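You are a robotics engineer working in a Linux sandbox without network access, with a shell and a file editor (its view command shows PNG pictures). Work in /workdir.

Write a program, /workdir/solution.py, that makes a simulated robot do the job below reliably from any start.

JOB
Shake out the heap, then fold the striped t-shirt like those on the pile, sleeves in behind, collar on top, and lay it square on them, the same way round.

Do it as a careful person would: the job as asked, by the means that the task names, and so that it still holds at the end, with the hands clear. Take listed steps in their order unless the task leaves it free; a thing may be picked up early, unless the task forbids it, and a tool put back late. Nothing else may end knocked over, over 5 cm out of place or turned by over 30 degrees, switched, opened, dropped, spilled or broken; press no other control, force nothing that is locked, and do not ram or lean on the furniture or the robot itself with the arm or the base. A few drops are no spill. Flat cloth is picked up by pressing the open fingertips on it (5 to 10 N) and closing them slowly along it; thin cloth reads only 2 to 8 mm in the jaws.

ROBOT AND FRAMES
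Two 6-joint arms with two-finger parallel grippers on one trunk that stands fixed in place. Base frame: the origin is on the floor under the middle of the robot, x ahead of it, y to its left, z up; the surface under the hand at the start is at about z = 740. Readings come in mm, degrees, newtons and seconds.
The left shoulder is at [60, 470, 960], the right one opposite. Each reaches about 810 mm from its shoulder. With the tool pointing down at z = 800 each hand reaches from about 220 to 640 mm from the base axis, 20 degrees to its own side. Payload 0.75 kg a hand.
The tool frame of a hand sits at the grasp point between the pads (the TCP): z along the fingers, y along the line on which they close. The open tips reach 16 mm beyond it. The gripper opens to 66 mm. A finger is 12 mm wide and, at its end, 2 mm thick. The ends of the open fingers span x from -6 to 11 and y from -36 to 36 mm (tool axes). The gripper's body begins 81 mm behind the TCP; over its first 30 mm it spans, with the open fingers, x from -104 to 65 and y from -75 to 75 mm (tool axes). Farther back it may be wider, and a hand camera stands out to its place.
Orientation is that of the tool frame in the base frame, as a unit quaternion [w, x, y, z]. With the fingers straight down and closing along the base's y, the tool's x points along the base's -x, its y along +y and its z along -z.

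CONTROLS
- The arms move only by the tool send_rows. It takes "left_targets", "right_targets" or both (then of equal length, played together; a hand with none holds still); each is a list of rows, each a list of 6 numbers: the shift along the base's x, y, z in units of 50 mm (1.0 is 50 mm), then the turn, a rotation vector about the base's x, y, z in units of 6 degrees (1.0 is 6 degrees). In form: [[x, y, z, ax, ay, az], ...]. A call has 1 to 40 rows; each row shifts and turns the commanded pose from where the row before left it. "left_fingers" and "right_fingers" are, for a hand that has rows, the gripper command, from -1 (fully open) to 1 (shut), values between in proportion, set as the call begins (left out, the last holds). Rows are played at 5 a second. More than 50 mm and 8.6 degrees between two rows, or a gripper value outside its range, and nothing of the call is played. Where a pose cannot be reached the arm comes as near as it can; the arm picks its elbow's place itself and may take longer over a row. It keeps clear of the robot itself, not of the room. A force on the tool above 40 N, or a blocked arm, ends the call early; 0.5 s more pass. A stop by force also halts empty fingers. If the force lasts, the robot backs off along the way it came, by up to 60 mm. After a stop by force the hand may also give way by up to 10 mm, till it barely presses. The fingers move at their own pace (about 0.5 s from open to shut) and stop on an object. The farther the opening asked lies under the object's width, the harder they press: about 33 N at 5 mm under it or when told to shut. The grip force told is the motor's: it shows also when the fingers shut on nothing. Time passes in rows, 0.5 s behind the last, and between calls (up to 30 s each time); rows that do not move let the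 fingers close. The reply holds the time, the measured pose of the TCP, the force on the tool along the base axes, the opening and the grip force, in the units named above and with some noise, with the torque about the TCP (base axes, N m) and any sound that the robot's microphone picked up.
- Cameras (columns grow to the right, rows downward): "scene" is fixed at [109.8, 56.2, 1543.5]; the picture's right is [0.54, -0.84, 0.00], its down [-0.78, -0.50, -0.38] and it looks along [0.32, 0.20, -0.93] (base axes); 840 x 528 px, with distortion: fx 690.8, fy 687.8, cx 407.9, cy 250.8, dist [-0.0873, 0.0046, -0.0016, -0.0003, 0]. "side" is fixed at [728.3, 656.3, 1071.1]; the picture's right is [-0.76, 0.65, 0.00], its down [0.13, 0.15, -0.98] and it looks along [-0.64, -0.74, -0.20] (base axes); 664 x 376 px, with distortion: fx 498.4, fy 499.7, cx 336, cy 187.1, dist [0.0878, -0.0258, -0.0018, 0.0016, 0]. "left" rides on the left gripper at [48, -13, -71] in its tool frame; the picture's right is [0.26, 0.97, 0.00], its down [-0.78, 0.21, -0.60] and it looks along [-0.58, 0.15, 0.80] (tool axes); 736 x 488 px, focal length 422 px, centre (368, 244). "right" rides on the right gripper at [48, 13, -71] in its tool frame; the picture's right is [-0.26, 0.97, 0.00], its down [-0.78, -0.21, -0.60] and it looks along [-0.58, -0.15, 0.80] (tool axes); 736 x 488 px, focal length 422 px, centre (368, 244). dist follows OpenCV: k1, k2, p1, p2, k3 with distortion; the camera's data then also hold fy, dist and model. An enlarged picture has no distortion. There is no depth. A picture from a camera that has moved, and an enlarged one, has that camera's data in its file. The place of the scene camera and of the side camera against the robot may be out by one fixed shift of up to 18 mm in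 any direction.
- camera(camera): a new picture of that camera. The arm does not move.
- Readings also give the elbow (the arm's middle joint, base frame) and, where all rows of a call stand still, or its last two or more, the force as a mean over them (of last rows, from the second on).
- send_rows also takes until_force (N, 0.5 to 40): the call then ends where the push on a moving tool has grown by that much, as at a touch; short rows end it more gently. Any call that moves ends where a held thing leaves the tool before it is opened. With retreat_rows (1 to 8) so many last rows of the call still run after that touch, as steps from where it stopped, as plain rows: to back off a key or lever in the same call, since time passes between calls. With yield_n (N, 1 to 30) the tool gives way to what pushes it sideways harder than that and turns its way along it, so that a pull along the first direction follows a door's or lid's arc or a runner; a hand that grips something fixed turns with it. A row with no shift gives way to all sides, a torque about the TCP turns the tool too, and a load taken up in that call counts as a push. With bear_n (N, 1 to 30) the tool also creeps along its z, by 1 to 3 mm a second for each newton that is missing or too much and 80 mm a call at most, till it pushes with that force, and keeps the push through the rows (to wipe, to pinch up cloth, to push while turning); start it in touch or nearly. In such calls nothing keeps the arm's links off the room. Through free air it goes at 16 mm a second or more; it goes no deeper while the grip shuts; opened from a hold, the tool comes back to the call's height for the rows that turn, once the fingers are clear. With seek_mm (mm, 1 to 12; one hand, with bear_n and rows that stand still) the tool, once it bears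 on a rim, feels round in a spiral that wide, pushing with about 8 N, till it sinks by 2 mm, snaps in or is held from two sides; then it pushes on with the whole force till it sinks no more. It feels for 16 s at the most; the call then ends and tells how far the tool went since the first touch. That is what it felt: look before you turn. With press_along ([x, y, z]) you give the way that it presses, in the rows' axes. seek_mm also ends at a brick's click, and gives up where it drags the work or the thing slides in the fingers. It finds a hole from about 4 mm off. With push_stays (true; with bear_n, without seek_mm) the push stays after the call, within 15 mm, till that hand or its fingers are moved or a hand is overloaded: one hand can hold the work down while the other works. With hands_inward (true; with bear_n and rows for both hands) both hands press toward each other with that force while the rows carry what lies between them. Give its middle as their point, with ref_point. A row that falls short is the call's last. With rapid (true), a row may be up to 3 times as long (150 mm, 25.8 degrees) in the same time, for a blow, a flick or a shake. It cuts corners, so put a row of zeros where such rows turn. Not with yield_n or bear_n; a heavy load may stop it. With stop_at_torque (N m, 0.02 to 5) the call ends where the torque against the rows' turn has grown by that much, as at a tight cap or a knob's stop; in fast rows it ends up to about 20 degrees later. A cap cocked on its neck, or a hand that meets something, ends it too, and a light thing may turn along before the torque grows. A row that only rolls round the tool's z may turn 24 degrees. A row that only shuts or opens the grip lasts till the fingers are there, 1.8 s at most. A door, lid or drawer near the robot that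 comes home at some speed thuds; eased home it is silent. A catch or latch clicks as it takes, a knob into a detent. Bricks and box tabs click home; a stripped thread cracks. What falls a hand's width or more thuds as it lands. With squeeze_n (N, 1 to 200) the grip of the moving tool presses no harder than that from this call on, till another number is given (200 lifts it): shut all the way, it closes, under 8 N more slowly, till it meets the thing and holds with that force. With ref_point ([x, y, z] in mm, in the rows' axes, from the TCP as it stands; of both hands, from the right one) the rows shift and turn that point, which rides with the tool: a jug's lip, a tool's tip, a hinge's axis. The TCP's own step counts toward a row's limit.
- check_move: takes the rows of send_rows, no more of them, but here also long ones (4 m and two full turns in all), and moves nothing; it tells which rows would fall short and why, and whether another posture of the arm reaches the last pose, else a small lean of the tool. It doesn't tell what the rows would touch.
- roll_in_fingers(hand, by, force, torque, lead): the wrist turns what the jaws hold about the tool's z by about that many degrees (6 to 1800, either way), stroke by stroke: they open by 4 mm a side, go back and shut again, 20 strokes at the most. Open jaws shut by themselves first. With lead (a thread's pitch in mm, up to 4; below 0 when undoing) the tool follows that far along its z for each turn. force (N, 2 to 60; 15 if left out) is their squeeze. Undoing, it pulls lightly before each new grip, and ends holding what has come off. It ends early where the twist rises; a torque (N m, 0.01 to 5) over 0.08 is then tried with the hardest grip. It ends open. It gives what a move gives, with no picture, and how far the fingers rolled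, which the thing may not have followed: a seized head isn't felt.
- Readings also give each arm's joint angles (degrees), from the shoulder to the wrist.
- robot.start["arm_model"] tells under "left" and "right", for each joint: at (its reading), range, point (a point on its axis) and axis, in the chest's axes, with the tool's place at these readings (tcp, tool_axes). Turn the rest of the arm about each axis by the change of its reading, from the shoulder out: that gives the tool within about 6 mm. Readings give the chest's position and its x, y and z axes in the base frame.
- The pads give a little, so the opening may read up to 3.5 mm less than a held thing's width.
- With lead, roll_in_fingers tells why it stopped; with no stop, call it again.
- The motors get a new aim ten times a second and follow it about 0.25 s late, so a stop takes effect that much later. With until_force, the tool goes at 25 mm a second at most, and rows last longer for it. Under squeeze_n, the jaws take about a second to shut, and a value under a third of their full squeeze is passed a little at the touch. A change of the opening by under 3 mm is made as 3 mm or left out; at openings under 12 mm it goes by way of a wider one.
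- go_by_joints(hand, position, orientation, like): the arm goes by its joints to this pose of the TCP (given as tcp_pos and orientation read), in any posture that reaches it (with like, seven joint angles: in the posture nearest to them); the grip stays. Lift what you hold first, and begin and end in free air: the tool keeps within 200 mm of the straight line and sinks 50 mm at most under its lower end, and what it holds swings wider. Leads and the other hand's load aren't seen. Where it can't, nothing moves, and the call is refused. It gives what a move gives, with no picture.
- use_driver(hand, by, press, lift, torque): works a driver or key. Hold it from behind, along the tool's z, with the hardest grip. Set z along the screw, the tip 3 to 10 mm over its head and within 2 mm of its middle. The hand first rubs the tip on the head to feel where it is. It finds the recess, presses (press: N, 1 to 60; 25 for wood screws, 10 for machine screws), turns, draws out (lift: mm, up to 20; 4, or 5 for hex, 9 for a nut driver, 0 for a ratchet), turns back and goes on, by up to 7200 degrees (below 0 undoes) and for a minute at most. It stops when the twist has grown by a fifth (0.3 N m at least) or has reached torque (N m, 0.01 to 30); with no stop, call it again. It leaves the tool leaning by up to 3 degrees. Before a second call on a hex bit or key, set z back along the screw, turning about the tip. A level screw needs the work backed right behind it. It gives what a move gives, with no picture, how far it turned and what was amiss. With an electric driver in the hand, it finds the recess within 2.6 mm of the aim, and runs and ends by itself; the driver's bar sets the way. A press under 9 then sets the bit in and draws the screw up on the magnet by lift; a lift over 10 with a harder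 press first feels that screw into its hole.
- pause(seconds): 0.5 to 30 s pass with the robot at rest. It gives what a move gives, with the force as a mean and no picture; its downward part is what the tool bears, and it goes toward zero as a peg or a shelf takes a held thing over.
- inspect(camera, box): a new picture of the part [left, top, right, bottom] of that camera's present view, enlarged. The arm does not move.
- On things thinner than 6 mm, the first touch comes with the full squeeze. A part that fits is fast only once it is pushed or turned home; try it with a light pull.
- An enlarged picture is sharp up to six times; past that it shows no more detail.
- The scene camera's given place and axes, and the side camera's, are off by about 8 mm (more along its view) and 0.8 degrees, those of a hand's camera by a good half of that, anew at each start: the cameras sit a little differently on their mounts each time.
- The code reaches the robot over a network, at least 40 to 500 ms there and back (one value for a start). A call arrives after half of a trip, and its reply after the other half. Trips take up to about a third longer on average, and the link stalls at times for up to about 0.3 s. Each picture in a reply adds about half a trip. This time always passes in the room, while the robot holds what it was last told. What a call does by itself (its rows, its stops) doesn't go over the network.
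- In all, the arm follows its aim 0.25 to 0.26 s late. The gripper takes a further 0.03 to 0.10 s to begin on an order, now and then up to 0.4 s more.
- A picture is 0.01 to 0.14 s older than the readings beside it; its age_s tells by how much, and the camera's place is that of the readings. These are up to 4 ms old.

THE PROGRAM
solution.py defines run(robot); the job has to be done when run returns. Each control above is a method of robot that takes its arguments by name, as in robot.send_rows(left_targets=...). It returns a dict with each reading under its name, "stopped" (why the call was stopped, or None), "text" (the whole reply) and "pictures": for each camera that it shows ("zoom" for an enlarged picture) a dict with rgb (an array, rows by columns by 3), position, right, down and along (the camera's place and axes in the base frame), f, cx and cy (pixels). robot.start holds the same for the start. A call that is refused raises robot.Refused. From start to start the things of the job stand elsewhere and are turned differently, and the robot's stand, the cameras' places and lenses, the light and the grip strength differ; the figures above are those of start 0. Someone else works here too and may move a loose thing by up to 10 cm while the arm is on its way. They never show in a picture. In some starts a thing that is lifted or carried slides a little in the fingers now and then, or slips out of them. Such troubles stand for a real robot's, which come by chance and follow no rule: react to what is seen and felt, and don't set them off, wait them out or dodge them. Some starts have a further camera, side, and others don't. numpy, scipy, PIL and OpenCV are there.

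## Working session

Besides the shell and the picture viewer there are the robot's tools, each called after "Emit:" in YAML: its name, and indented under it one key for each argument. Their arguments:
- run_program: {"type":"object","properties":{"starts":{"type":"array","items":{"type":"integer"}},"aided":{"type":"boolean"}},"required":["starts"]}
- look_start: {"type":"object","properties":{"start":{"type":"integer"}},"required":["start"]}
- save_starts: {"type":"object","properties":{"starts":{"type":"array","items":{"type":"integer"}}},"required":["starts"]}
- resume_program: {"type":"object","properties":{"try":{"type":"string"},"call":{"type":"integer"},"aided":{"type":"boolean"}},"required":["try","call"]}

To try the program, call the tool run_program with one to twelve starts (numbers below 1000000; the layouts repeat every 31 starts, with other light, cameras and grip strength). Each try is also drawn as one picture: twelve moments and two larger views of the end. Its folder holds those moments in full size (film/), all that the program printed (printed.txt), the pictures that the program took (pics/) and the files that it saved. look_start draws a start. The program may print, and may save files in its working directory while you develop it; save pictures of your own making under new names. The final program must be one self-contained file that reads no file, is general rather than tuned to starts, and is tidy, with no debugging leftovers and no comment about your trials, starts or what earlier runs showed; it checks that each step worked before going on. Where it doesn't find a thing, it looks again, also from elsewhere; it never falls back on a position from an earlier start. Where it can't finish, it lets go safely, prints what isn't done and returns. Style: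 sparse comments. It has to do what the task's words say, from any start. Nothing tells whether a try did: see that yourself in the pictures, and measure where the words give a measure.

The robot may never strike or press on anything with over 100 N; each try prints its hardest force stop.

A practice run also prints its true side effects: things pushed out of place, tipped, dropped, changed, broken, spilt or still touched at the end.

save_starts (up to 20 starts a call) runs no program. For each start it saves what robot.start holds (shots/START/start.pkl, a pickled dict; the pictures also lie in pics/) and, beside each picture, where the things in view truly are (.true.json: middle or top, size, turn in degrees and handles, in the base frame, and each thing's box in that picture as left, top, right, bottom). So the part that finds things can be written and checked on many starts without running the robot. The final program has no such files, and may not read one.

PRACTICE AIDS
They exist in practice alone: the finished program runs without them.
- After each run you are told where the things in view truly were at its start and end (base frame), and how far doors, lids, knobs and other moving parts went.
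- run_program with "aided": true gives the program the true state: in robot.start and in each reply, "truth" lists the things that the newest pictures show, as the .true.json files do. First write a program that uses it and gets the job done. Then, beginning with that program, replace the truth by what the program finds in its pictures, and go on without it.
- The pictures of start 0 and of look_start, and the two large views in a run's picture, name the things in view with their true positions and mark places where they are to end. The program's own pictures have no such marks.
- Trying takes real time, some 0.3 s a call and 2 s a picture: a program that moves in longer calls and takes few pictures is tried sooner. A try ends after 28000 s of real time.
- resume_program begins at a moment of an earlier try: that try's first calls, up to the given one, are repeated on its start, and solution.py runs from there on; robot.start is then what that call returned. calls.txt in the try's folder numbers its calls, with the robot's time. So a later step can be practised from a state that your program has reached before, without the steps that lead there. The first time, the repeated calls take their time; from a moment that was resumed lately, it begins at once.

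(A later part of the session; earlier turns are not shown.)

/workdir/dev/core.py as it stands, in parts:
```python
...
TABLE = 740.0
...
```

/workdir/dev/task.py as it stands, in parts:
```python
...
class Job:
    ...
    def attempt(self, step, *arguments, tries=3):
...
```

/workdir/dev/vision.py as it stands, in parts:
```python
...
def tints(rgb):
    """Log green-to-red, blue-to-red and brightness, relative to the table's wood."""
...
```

Emit:
run_program:
  starts: [94,96,97,100,104,107,112,115,116,120,122,108]
  aided: true

```text
start 94: the program ran to its end; ended at 191 s after 86 calls; force stops 0; side effects: none; picture: runs/018_start94/film.png
truly, at the start (base frame, mm): striped t-shirt middle [457.0, -31.0, 772.0], its own corners (two of the hem, then the upper outer ends) [[379.0, -47.0, 741.0], [450.0, -29.0, 741.0], [519.0, -122.0, 741.0], [392.0, 37.0, 741.0]], the middle of its top edge [543.0, -43.0, 745.0], 20% lying open; folded red t-shirt middle [328.0, 321.0, 801.0], turned -112.0 degrees; folded grey t-shirt middle [328.0, 316.0, 780.0], turned -111.0 degrees; folded yellow t-shirt middle [331.0, 320.0, 759.0], turned -113.0 degrees; t-shirt board middle [331.0, 319.0, 744.0], turned -112.0 degrees; yo-yo middle [240.0, -420.0, 755.0], turned 90.0 degrees; green shorts middle [423.0, -519.0, 768.0], its own corners (two of the hem, then the upper outer ends) [[377.0, -502.0, 741.0], [404.0, -611.0, 741.0], [454.0, -572.0, 743.0], [471.0, -535.0, 741.0]], the middle of its top edge [543.0, -530.0, 756.0], 25% lying open
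truly, at the end (base frame, mm): striped t-shirt middle [312.0, 289.0, 831.0], its own corners (two of the hem, then the upper outer ends) [[395.0, 293.0, 813.0], [362.0, 268.0, 813.0], [367.0, 233.0, 825.0], [371.0, 278.0, 827.0]], the middle of its top edge [435.0, 258.0, 825.0], 23% lying open; green shorts middle [423.0, -519.0, 768.0], its own corners (two of the hem, then the upper outer ends) [[377.0, -502.0, 741.0], [404.0, -611.0, 741.0], [454.0, -572.0, 743.0], [471.0, -535.0, 741.0]], the middle of its top edge [543.0, -530.0, 756.0], 25% lying open; whistle middle [213.0, -541.0, 749.0], turned -98.0 degrees; yo-yo middle [240.0, -420.0, 755.0], turned 90.0 degrees; folded red t-shirt middle [324.0, 305.0, 801.0], turned -109.0 degrees; folded grey t-shirt middle [327.0, 299.0, 780.0], turned -107.0 degrees; folded yellow t-shirt middle [329.0, 306.0, 759.0], turned -109.0 degrees; t-shirt board middle [332.0, 309.0, 744.0], turned -107.0 degrees
Not done: the shirt is on the pile, but not square with its edges.

start 96: the program ran to its end; ended at 235 s after 100 calls; force stops 0; side effects: none; picture: runs/018_start96/film.png
truly, at the start (base frame, mm): striped t-shirt middle [446.0, -143.0, 772.0], its own corners (two of the hem, then the upper outer ends) [[367.0, -148.0, 741.0], [439.0, -139.0, 741.0], [496.0, -241.0, 741.0], [390.0, -66.0, 741.0]], the middle of its top edge [530.0, -165.0, 745.0], 21% lying open; folded red t-shirt middle [420.0, 318.0, 801.0], turned -109.0 degrees; folded grey t-shirt middle [421.0, 311.0, 780.0], turned -108.0 degrees; folded yellow t-shirt middle [423.0, 317.0, 759.0], turned -110.0 degrees; t-shirt board middle [423.0, 316.0, 744.0], turned -109.0 degrees; yo-yo middle [290.0,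 -470.0, 755.0], turned 90.0 degrees; green shorts middle [473.0, -569.0, 768.0], its own corners (two of the hem, then the upper outer ends) [[427.0, -552.0, 741.0], [454.0, -661.0, 741.0], [504.0, -622.0, 743.0], [521.0, -585.0, 741.0]], the middle of its top edge [593.0, -580.0, 756.0], 25% lying open
truly, at the end (base frame, mm): striped t-shirt middle [406.0, 308.0, 827.0], its own corners (two of the hem, then the upper outer ends) [[484.0, 366.0, 788.0], [465.0, 254.0, 815.0], [442.0, 316.0, 829.0], [478.0, 352.0, 812.0]], the middle of its top edge [512.0, 263.0, 811.0], 29% lying open; whistle middle [263.0, -591.0, 749.0], turned -98.0 degrees; yo-yo middle [290.0, -470.0, 755.0], turned 90.0 degrees; green shorts middle [473.0, -569.0, 768.0], its own corners (two of the hem, then the upper outer ends) [[427.0, -552.0, 741.0], [454.0, -661.0, 741.0], [504.0, -622.0, 743.0], [521.0, -585.0, 741.0]], the middle of its top edge [593.0, -580.0, 756.0], 25% lying open; folded red t-shirt middle [398.0, 291.0, 801.0], turned -108.0 degrees; folded grey t-shirt middle [401.0, 281.0, 780.0], turned -107.0 degrees; folded yellow t-shirt middle [403.0, 289.0, 759.0], turned -109.0 degrees
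Not done: the shirt is on the pile, but not square with its edges.

start 97: the program ran to its end; ended at 198 s after 91 calls; force stops 0; side effects: none; picture: runs/018_start97/film.png
truly, at the start (base frame, mm): striped t-shirt middle [432.0, 158.0, 772.0], its own corners (two of the hem, then the upper outer ends) [[355.0, 141.0, 741.0], [425.0, 160.0, 741.0], [497.0, 68.0, 741.0], [366.0, 225.0, 741.0]], the middle of its top edge [519.0, 149.0, 745.0], 20% lying open; folded red t-shirt middle [385.0, 489.0, 801.0], turned -106.0 degrees; yo-yo middle [240.0, -270.0, 755.0], turned 90.0 degrees; folded grey t-shirt middle [386.0, 480.0, 780.0], turned -105.0 degrees; folded yellow t-shirt middle [388.0, 489.0, 759.0], turned -107.0 degrees; t-shirt board middle [388.0, 488.0, 744.0], turned -106.0 degrees; green shorts middle [423.0, -369.0, 768.0], its own corners (two of the hem, then the upper outer ends) [[378.0, -352.0, 741.0], [404.0, -461.0, 741.0], [454.0, -422.0, 743.0], [471.0, -385.0, 741.0]], the middle of its top edge [543.0, -379.0, 756.0], 25% lying open
truly, at the end (base frame, mm): striped t-shirt middle [396.0, 505.0, 830.0], its own corners (two of the hem, then the upper outer ends) [[456.0, 517.0, 826.0], [418.0, 432.0, 813.0], [428.0, 385.0, 809.0], [448.0, 528.0, 841.0]], the middle of its top edge [514.0, 469.0, 824.0], 31% lying open; folded red t-shirt middle [382.0, 515.0, 801.0], turned -107.0 degrees; folded grey t-shirt middle [389.0, 509.0, 780.0], turned -104.0 degrees; folded yellow t-shirt middle [390.0, 519.0, 759.0], turned -106.0 degrees; t-shirt board middle [391.0, 517.0, 744.0], turned -106.0 degrees; green shorts middle [423.0, -369.0, 768.0], its own corners (two of the hem, then the upper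 outer ends) [[378.0, -352.0, 741.0], [404.0, -461.0, 741.0], [454.0, -422.0, 743.0], [471.0, -385.0, 741.0]], the middle of its top edge [543.0, -379.0, 756.0], 25% lying open; whistle middle [213.0, -391.0, 749.0], turned -98.0 degrees
Not done: the shirt is on the pile, but not square with its edges.

start 100: the program ran to its end; ended at 322 s after 171 calls; force stops 1, the hardest at 40 N; side effects: none; picture: runs/018_start100/film.png
truly, at the start (base frame, mm): striped t-shirt middle [498.0, -82.0, 772.0], its own corners (two of the hem, then the upper outer ends) [[419.0, -89.0, 741.0], [491.0, -78.0, 741.0], [551.0, -178.0, 741.0], [440.0, -7.0, 741.0]], the middle of its top edge [582.0, -101.0, 745.0], 20% lying open; folded red t-shirt middle [373.0, 262.0, 801.0], turned -90.0 degrees; folded grey t-shirt middle [379.0, 259.0, 780.0], turned -89.0 degrees; folded yellow t-shirt middle [376.0, 263.0, 759.0], turned -90.0 degrees; t-shirt board middle [376.0, 262.0, 744.0], turned -90.0 degrees; yo-yo middle [290.0, -470.0, 755.0], turned 90.0 degrees; green shorts middle [473.0, -569.0, 768.0], its own corners (two of the hem, then the upper outer ends) [[427.0, -552.0, 741.0], [454.0, -661.0, 741.0], [504.0, -622.0, 743.0], [521.0, -585.0, 741.0]], the middle of its top edge [593.0, -580.0, 756.0], 25% lying open
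truly, at the end (base frame, mm): striped t-shirt middle [346.0, 281.0, 830.0], its own corners (two of the hem, then the upper outer ends) [[377.0, 285.0, 817.0], [418.0, 249.0, 818.0], [393.0, 236.0, 832.0], [392.0, 291.0, 819.0]], the middle of its top edge [455.0, 261.0, 795.0], 26% lying open; yo-yo middle [290.0, -470.0, 755.0], turned 90.0 degrees; whistle middle [263.0, -591.0, 749.0], turned -98.0 degrees; green shorts middle [473.0, -569.0, 768.0], its own corners (two of the hem, then the upper outer ends) [[427.0, -552.0, 741.0], [454.0, -661.0, 741.0], [504.0, -622.0, 743.0], [521.0, -585.0, 741.0]], the middle of its top edge [593.0, -580.0, 756.0], 25% lying open; folded red t-shirt middle [332.0, 295.0, 801.0], turned -92.0 degrees; folded grey t-shirt middle [346.0, 294.0, 780.0], turned -90.0 degrees; folded yellow t-shirt middle [345.0, 299.0, 759.0], turned -92.0 degrees; t-shirt board middle [347.0, 291.0, 744.0], turned -91.0 degrees
make_room: the pile's board does not go where it is pushed
fetch_pile: a move was cut short (stopped in row 13 (left hand): the force on the tool passed its limit at 40 N (the readings are from after the stop); the commanded pose is now the measured one)

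start 104: the program ran to its end; ended at 104 s after 63 calls; force stops 0; side effects: none; picture: runs/018_start104/film.png
truly, at the start (base frame, mm): striped t-shirt middle [429.0, 144.0, 772.0], its own corners (two of the hem, then the upper outer ends) [[355.0, 171.0, 741.0], [425.0, 150.0, 741.0], [435.0, 33.0, 741.0], [410.0, 236.0, 741.0]], the middle of its top edge [497.0, 89.0, 745.0], 21% lying open; folded red t-shirt middle [324.0, 598.0, 801.0], turned -94.0 degrees; folded grey t-shirt middle [328.0, 591.0, 780.0], turned -94.0 degrees; yo-yo middle [240.0, -170.0, 755.0], turned 90.0 degrees; folded yellow t-shirt middle [327.0, 598.0, 759.0], turned -95.0 degrees; t-shirt board middle [328.0, 597.0, 744.0], turned -95.0 degrees; green shorts middle [423.0, -269.0, 768.0], its own corners (two of the hem, then the upper outer ends) [[378.0, -252.0, 741.0], [404.0, -361.0, 741.0], [454.0, -322.0, 743.0], [471.0, -285.0, 741.0]], the middle of its top edge [543.0, -279.0, 756.0], 25% lying open; whistle middle [213.0, -291.0, 749.0], turned -98.0 degrees
truly, at the end (base frame, mm): striped t-shirt middle [441.0, 5.0, 745.0], its own corners (two of the hem, then the upper outer ends) [[221.0, 172.0, 742.0], [219.0, -141.0, 753.0], [566.0, -202.0, 747.0], [527.0, 191.0, 749.0]], the middle of its top edge [633.0, -12.0, 742.0], 91% lying open; folded red t-shirt middle [324.0, 598.0, 801.0], turned -94.0 degrees; folded grey t-shirt middle [328.0, 591.0, 780.0], turned -94.0 degrees; folded yellow t-shirt middle [327.0, 598.0, 759.0], turned -95.0 degrees; t-shirt board middle [328.0, 597.0, 744.0], turned -95.0 degrees; green shorts middle [423.0, -269.0, 768.0], its own corners (two of the hem, then the upper outer ends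) [[378.0, -252.0, 741.0], [404.0, -361.0, 741.0], [454.0, -322.0, 743.0], [471.0, -285.0, 741.0]], the middle of its top edge [543.0, -279.0, 756.0], 25% lying open
spread: the shirt does not lie flat
spread: the shirt is not where it was seen
spread: the shirt is not where it was seen
Not done: the shirt is not folded on the pile, as the shirt is not where it was seen.

start 107: the program ran to its end; ended at 227 s after 99 calls; force stops 0; side effects: none; picture: runs/018_start107/film.png
truly, at the start (base frame, mm): striped t-shirt middle [441.0, 166.0, 772.0], its own corners (two of the hem, then the upper outer ends) [[369.0, 132.0, 741.0], [434.0, 167.0, 741.0], [524.0, 92.0, 741.0], [362.0, 217.0, 741.0]], the middle of its top edge [528.0, 176.0, 745.0], 20% lying open; folded red t-shirt middle [328.0, 558.0, 801.0], turned -97.0 degrees; folded grey t-shirt middle [331.0, 548.0, 780.0], turned -97.0 degrees; folded yellow t-shirt middle [331.0, 558.0, 759.0], turned -98.0 degrees; yo-yo middle [240.0, -220.0, 755.0], turned 90.0 degrees; t-shirt board middle [331.0, 557.0, 744.0], turned -97.0 degrees; green shorts middle [423.0, -319.0, 768.0], its own corners (two of the hem, then the upper outer ends) [[377.0, -302.0, 741.0], [404.0, -411.0, 741.0], [454.0, -372.0, 743.0], [471.0, -335.0, 741.0]], the middle of its top edge [543.0, -330.0, 756.0], 25% lying open; whistle middle [213.0, -341.0, 749.0], turned -98.0 degrees
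truly, at the end (base frame, mm): striped t-shirt middle [321.0, 551.0, 828.0], its own corners (two of the hem, then the upper outer ends) [[390.0, 579.0, 821.0], [407.0, 490.0, 816.0], [348.0, 544.0, 820.0], [354.0, 561.0, 825.0]], the middle of its top edge [427.0, 528.0, 821.0], 27% lying open; folded red t-shirt middle [343.0, 565.0, 801.0], turned -100.0 degrees; folded grey t-shirt middle [349.0, 553.0, 780.0], turned -98.0 degrees; folded yellow t-shirt middle [349.0, 564.0, 759.0], turned -100.0 degrees; t-shirt board middle [351.0, 562.0, 744.0], turned -100.0 degrees; green shorts middle [423.0, -319.0, 768.0], its own corners (two of the hem, then the upper outer ends) [[377.0, -302.0, 741.0], [404.0, -411.0, 741.0], [454.0, -372.0, 743.0], [471.0, -335.0, 741.0]], the middle of its top edge [543.0, -330.0, 756.0], 25% lying open; whistle middle [213.0, -341.0, 749.0], turned -98.0 degrees

start 112: the program ran to its end; ended at 64 s after 35 calls; force stops 0; side effects: none; picture: runs/018_start112/film.png
truly, at the start (base frame, mm): striped t-shirt middle [460.0, 116.0, 772.0], its own corners (two of the hem, then the upper outer ends) [[389.0, 80.0, 741.0], [452.0, 116.0, 741.0], [545.0, 45.0, 741.0], [379.0, 164.0, 741.0]], the middle of its top edge [546.0, 129.0, 745.0], 21% lying open; folded red t-shirt middle [335.0, 478.0, 801.0], turned -102.0 degrees; folded grey t-shirt middle [337.0, 467.0, 780.0], turned -102.0 degrees; folded yellow t-shirt middle [338.0, 478.0, 759.0], turned -103.0 degrees; t-shirt board middle [338.0, 477.0, 744.0], turned -102.0 degrees; yo-yo middle [240.0, -270.0, 755.0], turned 90.0 degrees
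truly, at the end (base frame, mm): striped t-shirt middle [458.0, 117.0, 769.0], its own corners (two of the hem, then the upper outer ends) [[389.0, 80.0, 741.0], [452.0, 116.0, 741.0], [541.0, 46.0, 741.0], [379.0, 164.0, 741.0]], the middle of its top edge [546.0, 128.0, 745.0], 20% lying open; folded red t-shirt middle [335.0, 478.0, 801.0], turned -102.0 degrees; folded grey t-shirt middle [337.0, 467.0, 780.0], turned -102.0 degrees; folded yellow t-shirt middle [338.0, 478.0, 759.0], turned -103.0 degrees; t-shirt board middle [338.0, 477.0, 744.0], turned -102.0 degrees; green shorts middle [423.0, -369.0, 768.0], its own corners (two of the hem, then the upper outer ends) [[377.0, -352.0, 741.0], [404.0, -461.0, 741.0], [454.0, -422.0, 743.0], [471.0, -385.0, 741.0]], the middle of its top edge [543.0, -380.0, 756.0], 25% lying open; whistle middle [213.0, -391.0, 749.0], turned -98.0 degrees
shake_out: the table does not show in the picture
shake_out: the table does not show in the picture
shake_out: the table does not show in the picture
Not done: the shirt is not folded on the pile, as the table does not show in the picture.

start 115: the program ran to its end; ended at 215 s after 94 calls; force stops 0; side effects: none; picture: runs/018_start115/film.png
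truly, at the start (base frame, mm): striped t-shirt middle [437.0, 51.0, 772.0], its own corners (two of the hem, then the upper outer ends) [[361.0, 74.0, 741.0], [432.0, 57.0, 741.0], [449.0, -59.0, 741.0], [412.0, 142.0, 741.0]], the middle of its top edge [508.0, 1.0, 745.0], 21% lying open; folded red t-shirt middle [333.0, 426.0, 801.0], turned -64.0 degrees; folded grey t-shirt middle [339.0, 419.0, 780.0], turned -63.0 degrees; folded yellow t-shirt middle [336.0, 427.0, 759.0], turned -65.0 degrees; t-shirt board middle [337.0, 427.0, 744.0], turned -64.0 degrees; yo-yo middle [240.0, -320.0, 755.0], turned 90.0 degrees
truly, at the end (base frame, mm): striped t-shirt middle [315.0, 419.0, 828.0], its own corners (two of the hem, then the upper outer ends) [[362.0, 462.0, 819.0], [391.0, 394.0, 823.0], [382.0, 382.0, 830.0], [365.0, 422.0, 819.0]], the middle of its top edge [406.0, 493.0, 799.0], 26% lying open; folded red t-shirt middle [308.0, 417.0, 801.0], turned -60.0 degrees; folded grey t-shirt middle [312.0, 411.0, 780.0], turned -61.0 degrees; folded yellow t-shirt middle [308.0, 419.0, 759.0], turned -62.0 degrees; green shorts middle [423.0, -419.0, 768.0], its own corners (two of the hem, then the upper outer ends) [[378.0, -402.0, 741.0], [404.0, -511.0, 741.0], [454.0, -472.0, 743.0], [471.0, -435.0, 741.0]], the middle of its top edge [543.0, -429.0, 756.0], 25% lying open; t-shirt board middle [304.0, 418.0, 744.0], turned -64.0 degrees; whistle middle [213.0, -441.0, 749.0], turned -98.0 degrees; yo-yo middle [240.0, -320.0, 755.0], turned 90.0 degrees

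start 116: the program ran to its end; ended at 92 s after 52 calls; force stops 0; side effects: none; picture: runs/018_start116/film.png
truly, at the start (base frame, mm): striped t-shirt middle [480.0, 105.0, 772.0], its own corners (two of the hem, then the upper outer ends) [[402.0, 92.0, 741.0], [473.0, 108.0, 741.0], [539.0, 11.0, 741.0], [418.0, 176.0, 741.0]], the middle of its top edge [566.0, 90.0, 745.0], 21% lying open; yo-yo middle [240.0, -220.0, 755.0], turned 90.0 degrees; folded red t-shirt middle [366.0, 518.0, 801.0], turned -118.0 degrees; folded grey t-shirt middle [366.0, 516.0, 780.0], turned -117.0 degrees; green shorts middle [423.0, -319.0, 768.0], its own corners (two of the hem, then the upper outer ends) [[377.0, -302.0, 741.0], [404.0, -411.0, 741.0], [454.0, -372.0, 743.0], [471.0, -335.0, 741.0]], the middle of its top edge [543.0, -330.0, 756.0], 25% lying open; folded yellow t-shirt middle [369.0, 517.0, 759.0], turned -119.0 degrees; t-shirt board middle [369.0, 515.0, 744.0], turned -118.0 degrees; whistle middle [213.0, -341.0, 749.0], turned -98.0 degrees
truly, at the end (base frame, mm): striped t-shirt middle [408.0, 8.0, 750.0], its own corners (two of the hem, then the upper outer ends) [[254.0, 164.0, 742.0], [206.0, -133.0, 742.0], [532.0, -175.0, 753.0], [516.0, 216.0, 754.0]], the middle of its top edge [444.0, -17.0, 742.0], 67% lying open; folded red t-shirt middle [366.0, 518.0, 801.0], turned -118.0 degrees; folded grey t-shirt middle [366.0, 516.0, 780.0], turned -117.0 degrees; folded yellow t-shirt middle [369.0, 517.0, 759.0], turned -119.0 degrees; t-shirt board middle [369.0, 515.0, 744.0], turned -118.0 degrees; green shorts middle [423.0, -319.0, 768.0], its own corners (two of the hem, then the upper outer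 ends) [[377.0, -302.0, 741.0], [404.0, -411.0, 741.0], [454.0, -372.0, 743.0], [471.0, -335.0, 741.0]], the middle of its top edge [543.0, -330.0, 756.0], 25% lying open; whistle middle [213.0, -341.0, 749.0], turned -98.0 degrees
spread: a move was cut short (out of reach)
spread: a move was cut short (out of reach)
spread: a move was cut short (out of reach)
Not done: the shirt is not folded on the pile, as a move was cut short (out of reach).

start 120: the program ran to its end; ended at 240 s after 109 calls; force stops 0; side effects: tee pile was pushed out of place; picture: runs/018_start120/film.png
truly, at the start (base frame, mm): striped t-shirt middle [453.0, 12.0, 772.0], its own corners (two of the hem, then the upper outer ends) [[374.0, 21.0, 741.0], [447.0, 16.0, 741.0], [484.0, -94.0, 741.0], [412.0, 97.0, 741.0]], the middle of its top edge [531.0, -25.0, 745.0], 20% lying open; yo-yo middle [240.0, -320.0, 755.0], turned 90.0 degrees; green shorts middle [423.0, -419.0, 768.0], its own corners (two of the hem, then the upper outer ends) [[377.0, -402.0, 741.0], [404.0, -511.0, 741.0], [454.0, -472.0, 743.0], [471.0, -435.0, 741.0]], the middle of its top edge [543.0, -430.0, 756.0], 25% lying open; whistle middle [213.0, -441.0, 749.0], turned -98.0 degrees
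truly, at the end (base frame, mm): striped t-shirt middle [350.0, 450.0, 827.0], its own corners (two of the hem, then the upper outer ends) [[443.0, 472.0, 818.0], [470.0, 383.0, 774.0], [368.0, 418.0, 821.0], [378.0, 445.0, 829.0]], the middle of its top edge [448.0, 464.0, 832.0], 25% lying open; folded red t-shirt middle [344.0, 442.0, 801.0], turned -61.0 degrees; folded grey t-shirt middle [344.0, 457.0, 780.0], turned -63.0 degrees; folded yellow t-shirt middle [332.0, 500.0, 759.0], turned -64.0 degrees; t-shirt board middle [361.0, 439.0, 744.0], turned -71.0 degrees; green shorts middle [423.0, -419.0, 768.0], its own corners (two of the hem, then the upper outer ends) [[377.0, -402.0, 741.0], [404.0, -511.0, 741.0], [454.0, -472.0, 743.0], [471.0, -435.0, 741.0]], the middle of its top edge [543.0, -430.0, 756.0], 25% lying open; whistle middle [213.0, -441.0, 749.0], turned -98.0 degrees; yo-yo middle [240.0, -320.0, 755.0], turned 90.0 degrees

start 122: the program ran to its end; ended at 215 s after 104 calls; force stops 0; side effects: none; picture: runs/018_start122/film.png
truly, at the start (base frame, mm): striped t-shirt middle [475.0, -154.0, 772.0], its own corners (two of the hem, then the upper outer ends) [[397.0, -141.0, 741.0], [469.0, -149.0, 741.0], [502.0, -261.0, 741.0], [438.0, -67.0, 741.0]], the middle of its top edge [552.0, -194.0, 745.0], 21% lying open; yo-yo middle [290.0, -470.0, 755.0], turned 90.0 degrees; green shorts middle [473.0, -569.0, 768.0], its own corners (two of the hem, then the upper outer ends) [[427.0, -552.0, 741.0], [454.0, -661.0, 741.0], [504.0, -622.0, 743.0], [521.0, -585.0, 741.0]], the middle of its top edge [593.0, -580.0, 756.0], 25% lying open; folded red t-shirt middle [402.0, 305.0, 801.0], turned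 -84.0 degrees; folded grey t-shirt middle [408.0, 306.0, 780.0], turned -83.0 degrees; whistle middle [263.0, -591.0, 749.0], turned -98.0 degrees; folded yellow t-shirt middle [404.0, 306.0, 759.0], turned -85.0 degrees; t-shirt board middle [405.0, 305.0, 744.0], turned -84.0 degrees
truly, at the end (base frame, mm): striped t-shirt middle [361.0, 331.0, 831.0], its own corners (two of the hem, then the upper outer ends) [[482.0, 374.0, 817.0], [450.0, 230.0, 823.0], [400.0, 286.0, 832.0], [367.0, 361.0, 823.0]], the middle of its top edge [469.0, 376.0, 837.0], 24% lying open; whistle middle [263.0, -591.0, 749.0], turned -98.0 degrees; yo-yo middle [290.0, -470.0, 755.0], turned 90.0 degrees; green shorts middle [473.0, -569.0, 768.0], its own corners (two of the hem, then the upper outer ends) [[427.0, -552.0, 741.0], [454.0, -661.0, 741.0], [504.0, -622.0, 743.0], [521.0, -585.0, 741.0]], the middle of its top edge [593.0, -580.0, 756.0], 25% lying open; folded red t-shirt middle [364.0, 323.0, 801.0], turned -85.0 degrees; folded grey t-shirt middle [374.0, 325.0, 780.0], turned -84.0 degrees; folded yellow t-shirt middle [370.0, 325.0, 759.0], turned -86.0 degrees; t-shirt board middle [371.0, 324.0, 744.0], turned -85.0 degrees

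start 108: the program ran to its end; ended at 127 s after 63 calls; force stops 0; side effects: kid tee is still touched; picture: runs/018_start108/film.png
truly, at the start (base frame, mm): striped t-shirt middle [468.0, 139.0, 772.0], its own corners (two of the hem, then the upper outer ends) [[390.0, 155.0, 741.0], [463.0, 145.0, 741.0], [491.0, 32.0, 741.0], [434.0, 228.0, 741.0]], the middle of its top edge [544.0, 96.0, 745.0], 21% lying open; folded red t-shirt middle [388.0, 566.0, 801.0], turned -107.0 degrees; yo-yo middle [240.0, -170.0, 755.0], turned 90.0 degrees; folded grey t-shirt middle [390.0, 557.0, 780.0], turned -106.0 degrees; folded yellow t-shirt middle [391.0, 565.0, 759.0], turned -108.0 degrees; t-shirt board middle [391.0, 564.0, 744.0], turned -107.0 degrees; green shorts middle [423.0, -269.0, 768.0], its own corners (two of the hem, then the upper outer ends) [[378.0, -252.0, 741.0], [404.0, -361.0, 741.0], [454.0, -322.0, 743.0], [471.0, -285.0, 741.0]], the middle of its top edge [543.0, -279.0, 756.0], 25% lying open; whistle middle [213.0, -291.0, 749.0], turned -98.0 degrees
truly, at the end (base frame, mm): striped t-shirt middle [380.0, 1.0, 760.0], its own corners (two of the hem, then the upper outer ends) [[220.0, 21.0, 741.0], [176.0, -48.0, 803.0], [452.0, -18.0, 779.0], [503.0, 40.0, 744.0]], the middle of its top edge [547.0, -20.0, 764.0], 29% lying open; folded red t-shirt middle [388.0, 566.0, 801.0], turned -107.0 degrees; folded grey t-shirt middle [390.0, 557.0, 780.0], turned -106.0 degrees; green shorts middle [423.0, -269.0, 768.0], its own corners (two of the hem, then the upper outer ends) [[378.0, -252.0, 741.0], [404.0, -361.0, 741.0], [454.0, -322.0, 743.0], [471.0, -285.0, 741.0]], the middle of its top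 edge [543.0, -279.0, 756.0], 25% lying open; folded yellow t-shirt middle [391.0, 565.0, 759.0], turned -108.0 degrees; t-shirt board middle [391.0, 564.0, 744.0], turned -107.0 degrees; yo-yo middle [240.0, -170.0, 755.0], turned 90.0 degrees
fold_side: a move was cut short (out of reach)
fold_side: a move was cut short (out of reach)
fold_side: a move was cut short (out of reach)
Not done: the shirt is not folded on the pile, as a move was cut short (out of reach).
```

```bash
cd /workdir && for s in 94 96 97 100 107 115 120 122; do echo == $s; grep -h -E "^variant|^BUNDLE|shift" runs/018_start$s/log.txt | cut -c1-220; grep -h -A1 "^bundle" runs/018_start$s/log.txt | tail -1; grep -h "^up " runs/018_start$s/log.txt | grep -o 'w[0-9.]*' | tr '\n' ' '; done; python3 dev/show2.py 018 94,96,97,100,107,115,120,122 second,strip,bundle,bundle:side 2
```

```text
== 94
variant {'v0': 76, 'v1': 68, 'w': 54, 'opening': 58, 's': 232, 'touch': 100, 'end': -96}
  shift [ 6. 15.]
BUNDLE (320,220 @0.7) x -116.0 123.0 y -91.0 69.0 fill 0.83 [62. 63. 69. 66. 54.] [-68. -77. -83. -84. -86.]
    hem [385. 225. 813.] [361. 192. 814.] slv [375. 159. 826.] [366. 205. 827.] neck [433. 202. 826.] 0.23 861.0
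w3.6 w4.4 == 96
variant {'v0': 76, 'v1': 78, 'w': 54, 'opening': 44, 's': 222, 'touch': 100, 'end': -96}
  shift [-8.  6.]
BUNDLE (373,214 @-4.2) x -111.0 120.0 y -88.0 130.0 fill 0.83 [ 93. 114. 128. 129. 127.] [-76. -72. -81. -86. -85.]
    hem [434. 305. 790.] [435. 191. 816.] slv [401. 247. 829.] [430. 288. 812.] neck [477. 207. 812.] 0.29 853.0
w4.0 w4.7 == 97
variant {'v0': 85, 'v1': 78, 'w': 54, 'opening': 44, 's': 222, 'touch': 120, 'end': -96}
  shift [14.  3.]
BUNDLE (342,232 @-5.0) x -114.0 141.0 y -124.0 104.0 fill 0.78 [ 85.  91.  97. 101.  95.] [ -83.  -98. -120. -122. -119.]
    hem [413. 246. 826.] [397. 153. 813.] slv [419. 111. 812.] [402. 253. 842.] neck [480. 213. 825.] 0.32 866.0
w3.2 w2.0 == 100
variant {'v0': 76, 'v1': 78, 'w': 54, 'opening': 44, 's': 222, 'touch': 100, 'end': -96}
  shift [-6.  2.]
BUNDLE (356,195 @7.1) x -108.0 105.0 y -107.0 94.0 fill 0.80 [72. 79. 87. 93. 91.] [ -82.  -92.  -99. -101. -107.]
    hem [380. 190. 817.] [422. 157. 819.] slv [398. 142. 832.] [394. 197. 819.] neck [459. 171. 796.] 0.26 858.0
w4.6 w4.6 == 107
variant {'v0': 76, 'v1': 78, 'w': 54, 'opening': 58, 's': 222, 'touch': 120, 'end': -96}
  shift [-12. -13.]
BUNDLE (333,189 @-0.3) x -121.0 96.0 y -102.0 106.0 fill 0.82 [ 81.  90. 106.  98.  86.] [ -87.  -90.  -94. -102.  -84.]
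    hem [378. 229. 822.] [409. 140. 817.] slv [342. 187. 820.] [345. 204. 825.] neck [422. 184. 821.] 0.26 855.0
w7.5 w5.1 == 115
variant {'v0': 76, 'v1': 68, 'w': 54, 'opening': 58, 's': 232, 'touch': 100, 'end': -96}
  shift [ 2. -7.]
BUNDLE (331,179 @4.5) x -101.0 128.0 y -105.0 90.0 fill 0.78 [78. 74. 81. 87. 90.] [-73. -69. -94. -89. -75.]
    hem [382. 189. 819.] [374. 118. 824.] slv [360. 111. 829.] [366. 154. 819.] neck [438. 194. 804.] 0.25 856.0
w4.8 w3.8 == 120
variant {'v0': 85, 'v1': 68, 'w': 54, 'opening': 58, 's': 222, 'touch': 120, 'end': -96}
  shift [-5. -7.]
BUNDLE (359,177 @-0.7) x -120.0 95.0 y -96.0 102.0 fill 0.75 [95. 93. 98. 96. 55.] [-63. -79. -92. -92. -81.]
    hem [430. 198. 819.] [447. 105. 778.] slv [348. 156. 821.] [362. 181. 830.] neck [433. 191. 833.] 0.25 859.0
w6.6 w4.2 == 122
variant {'v0': 85, 'v1': 68, 'w': 54, 'opening': 58, 's': 222, 'touch': 120, 'end': -96}
  shift [ 15. -15.]
BUNDLE (359,211 @-3.4) x -102.0 121.0 y -114.0 97.0 fill 0.77 [88. 82. 90. 93. 97.] [ -69.  -82. -102. -107. -105.]
    hem [467. 257. 817.] [414. 109. 818.] slv [376. 178. 832.] [352. 256. 823.] neck [454. 261. 838.] 0.24 866.0
w5.7 w3.4 
```

View /workdir/view/m.jpg

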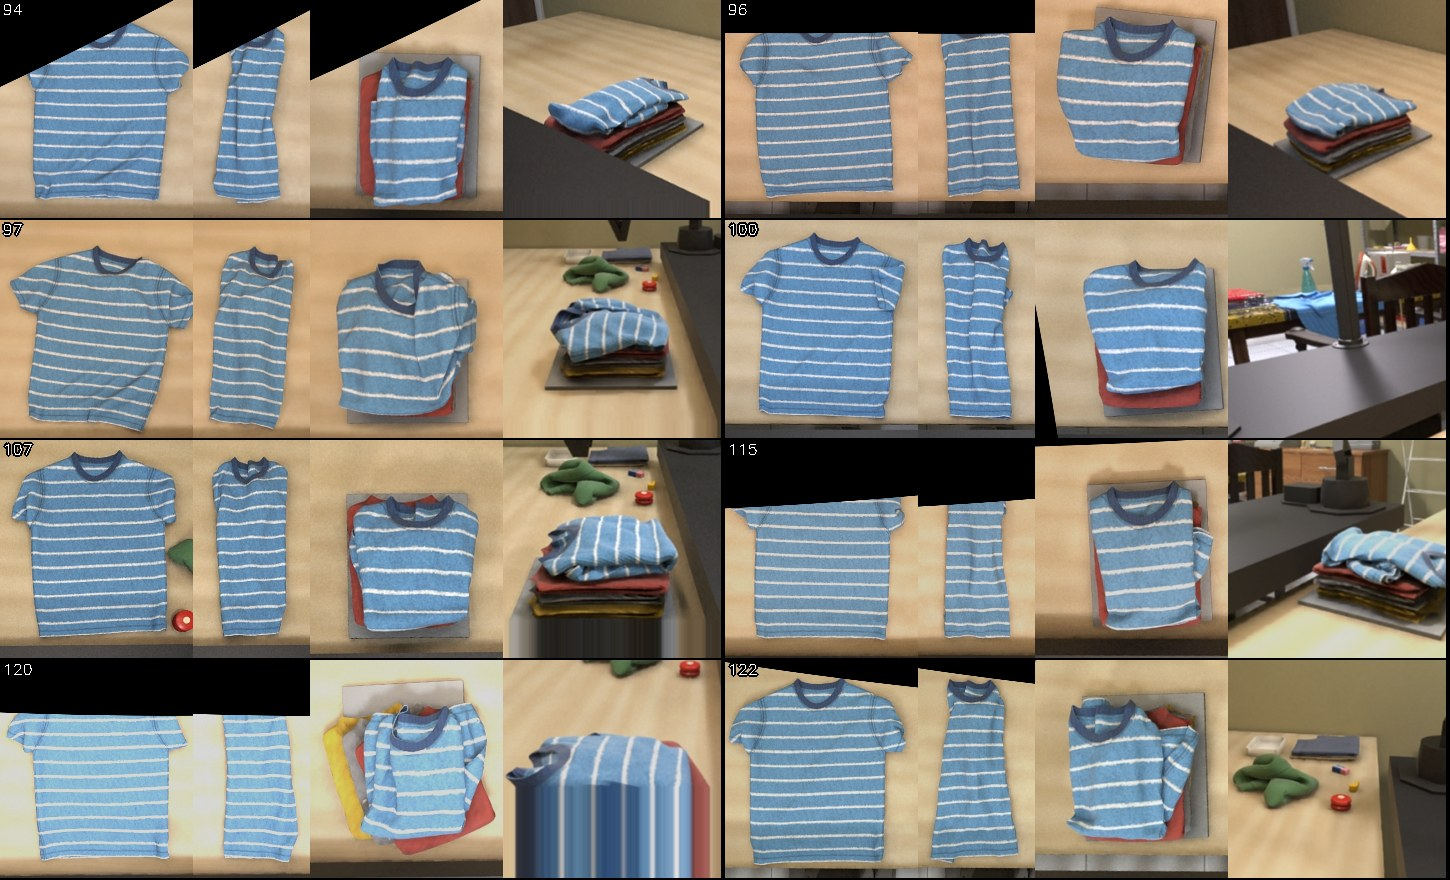

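```bash
cd /workdir
grep -n -A22 "def cross_under" dev/e4.py | cut -c1-220; ls -d runs/008*; python3 - <<'E'
import glob,cv2,numpy as np
ims=[]
for s in (94,96,97,107,115,120,122):
    f=sorted(glob.glob(f'/workdir/runs/018_start{s}/pics/*_side.png'))
    f=[x for x in f if '/000_' not in x][0]; im=cv2.imread(f)
    hsv=cv2.cvtColor(im,cv2.COLOR_BGR2HSV); m=cv2.erode(((hsv[...,0]>85)&(hsv[...,0]<115)&(hsv[...,1]>60)&(hsv[...,2]>50)).astype('u1'),np.ones((3,3)))
    y,x=np.nonzero(m); c=cv2.getRectSubPix(im,(300,340),(float(np.median(x)),float(np.median(y))+20)); cv2.putText(c,str(s),(2,14),0,0.5,(255,255,255),1); ims.append(c)
ims.append(ims[0]*0)
cv2.imwrite('/workdir/view/m.jpg',np.vstack([np.hstack(ims[:4]),np.hstack(ims[4:])]))
E
```

```text
109:def cross_under(b, F):
110-    a = F.L - 222
111-    P = {h: F(a, 70 * SIDE[h]) for h in HANDS}
112-    pinch(b, {h: (P[h], level(h, P[h], F.yaw - 90 * SIDE[h], prefer=20, slack=10)) for h in HANDS}, opening=36)
113-    pts = [(60, 80), (170, 200), (150, 160), (30, 50), (-30, 16)]
114-    b.path([{h: (F(a + d, 72 * SIDE[h], z), aim(h, F(a + d, 72 * SIDE[h], z), F.yaw - 90 * SIDE[h], (15, -22 * SIDE[h]))) for h in HANDS} for d, z in pts], step=35); b.say('crossed')
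115-    release(b, HANDS, 24)
116-
117-
118-def blue(b, z=750):
119-    p = b.robot.camera(camera='scene')['pictures']['scene']
120-    X, Y = np.meshgrid(np.arange(170, 700, 2.), np.arange(-280, 300, 2.), indexing='ij')
121-    d = np.stack([X, Y, X * 0 + z], -1) - p['position']; x = d @ p['right'] / (d @ p['along']); y = d @ p['down'] / (d @ p['along'])
122-    k = p['dist']; r2 = x * x + y * y; f = 1 + k[0] * r2 + k[1] * r2 * r2
123-    im = cv2.remap(p['rgb'], (x * f * p['f'] + p['cx']).astype('f4'), (y * f * p['fy'] + p['cy']).astype('f4'), cv2.INTER_LINEAR).astype(float)
124-    m = cv2.morphologyEx((im[..., 2] > im[..., 0] * 1.25 + 5).astype('u1'), cv2.MORPH_CLOSE, np.ones((7, 7)))
125-    m = cv2.morphologyEx(m, cv2.MORPH_OPEN, np.ones((5, 5))) > 0
126-    return np.stack([X[m], Y[m], X[m] * 0 + 741], 1)
127-
128-
129-def bundle(b, F):
130-    b.move(**two(400, 330, 1050, 0, 0))
131-    pts = blue(b); b.say('bundle')
runs/008_start10
runs/008_start13
runs/008_start17
runs/008_start20
runs/008_start21
runs/008_start22
runs/008_start27
runs/008_start28
runs/008_start5
runs/008_start6
runs/008_start8
runs/008_start9
```

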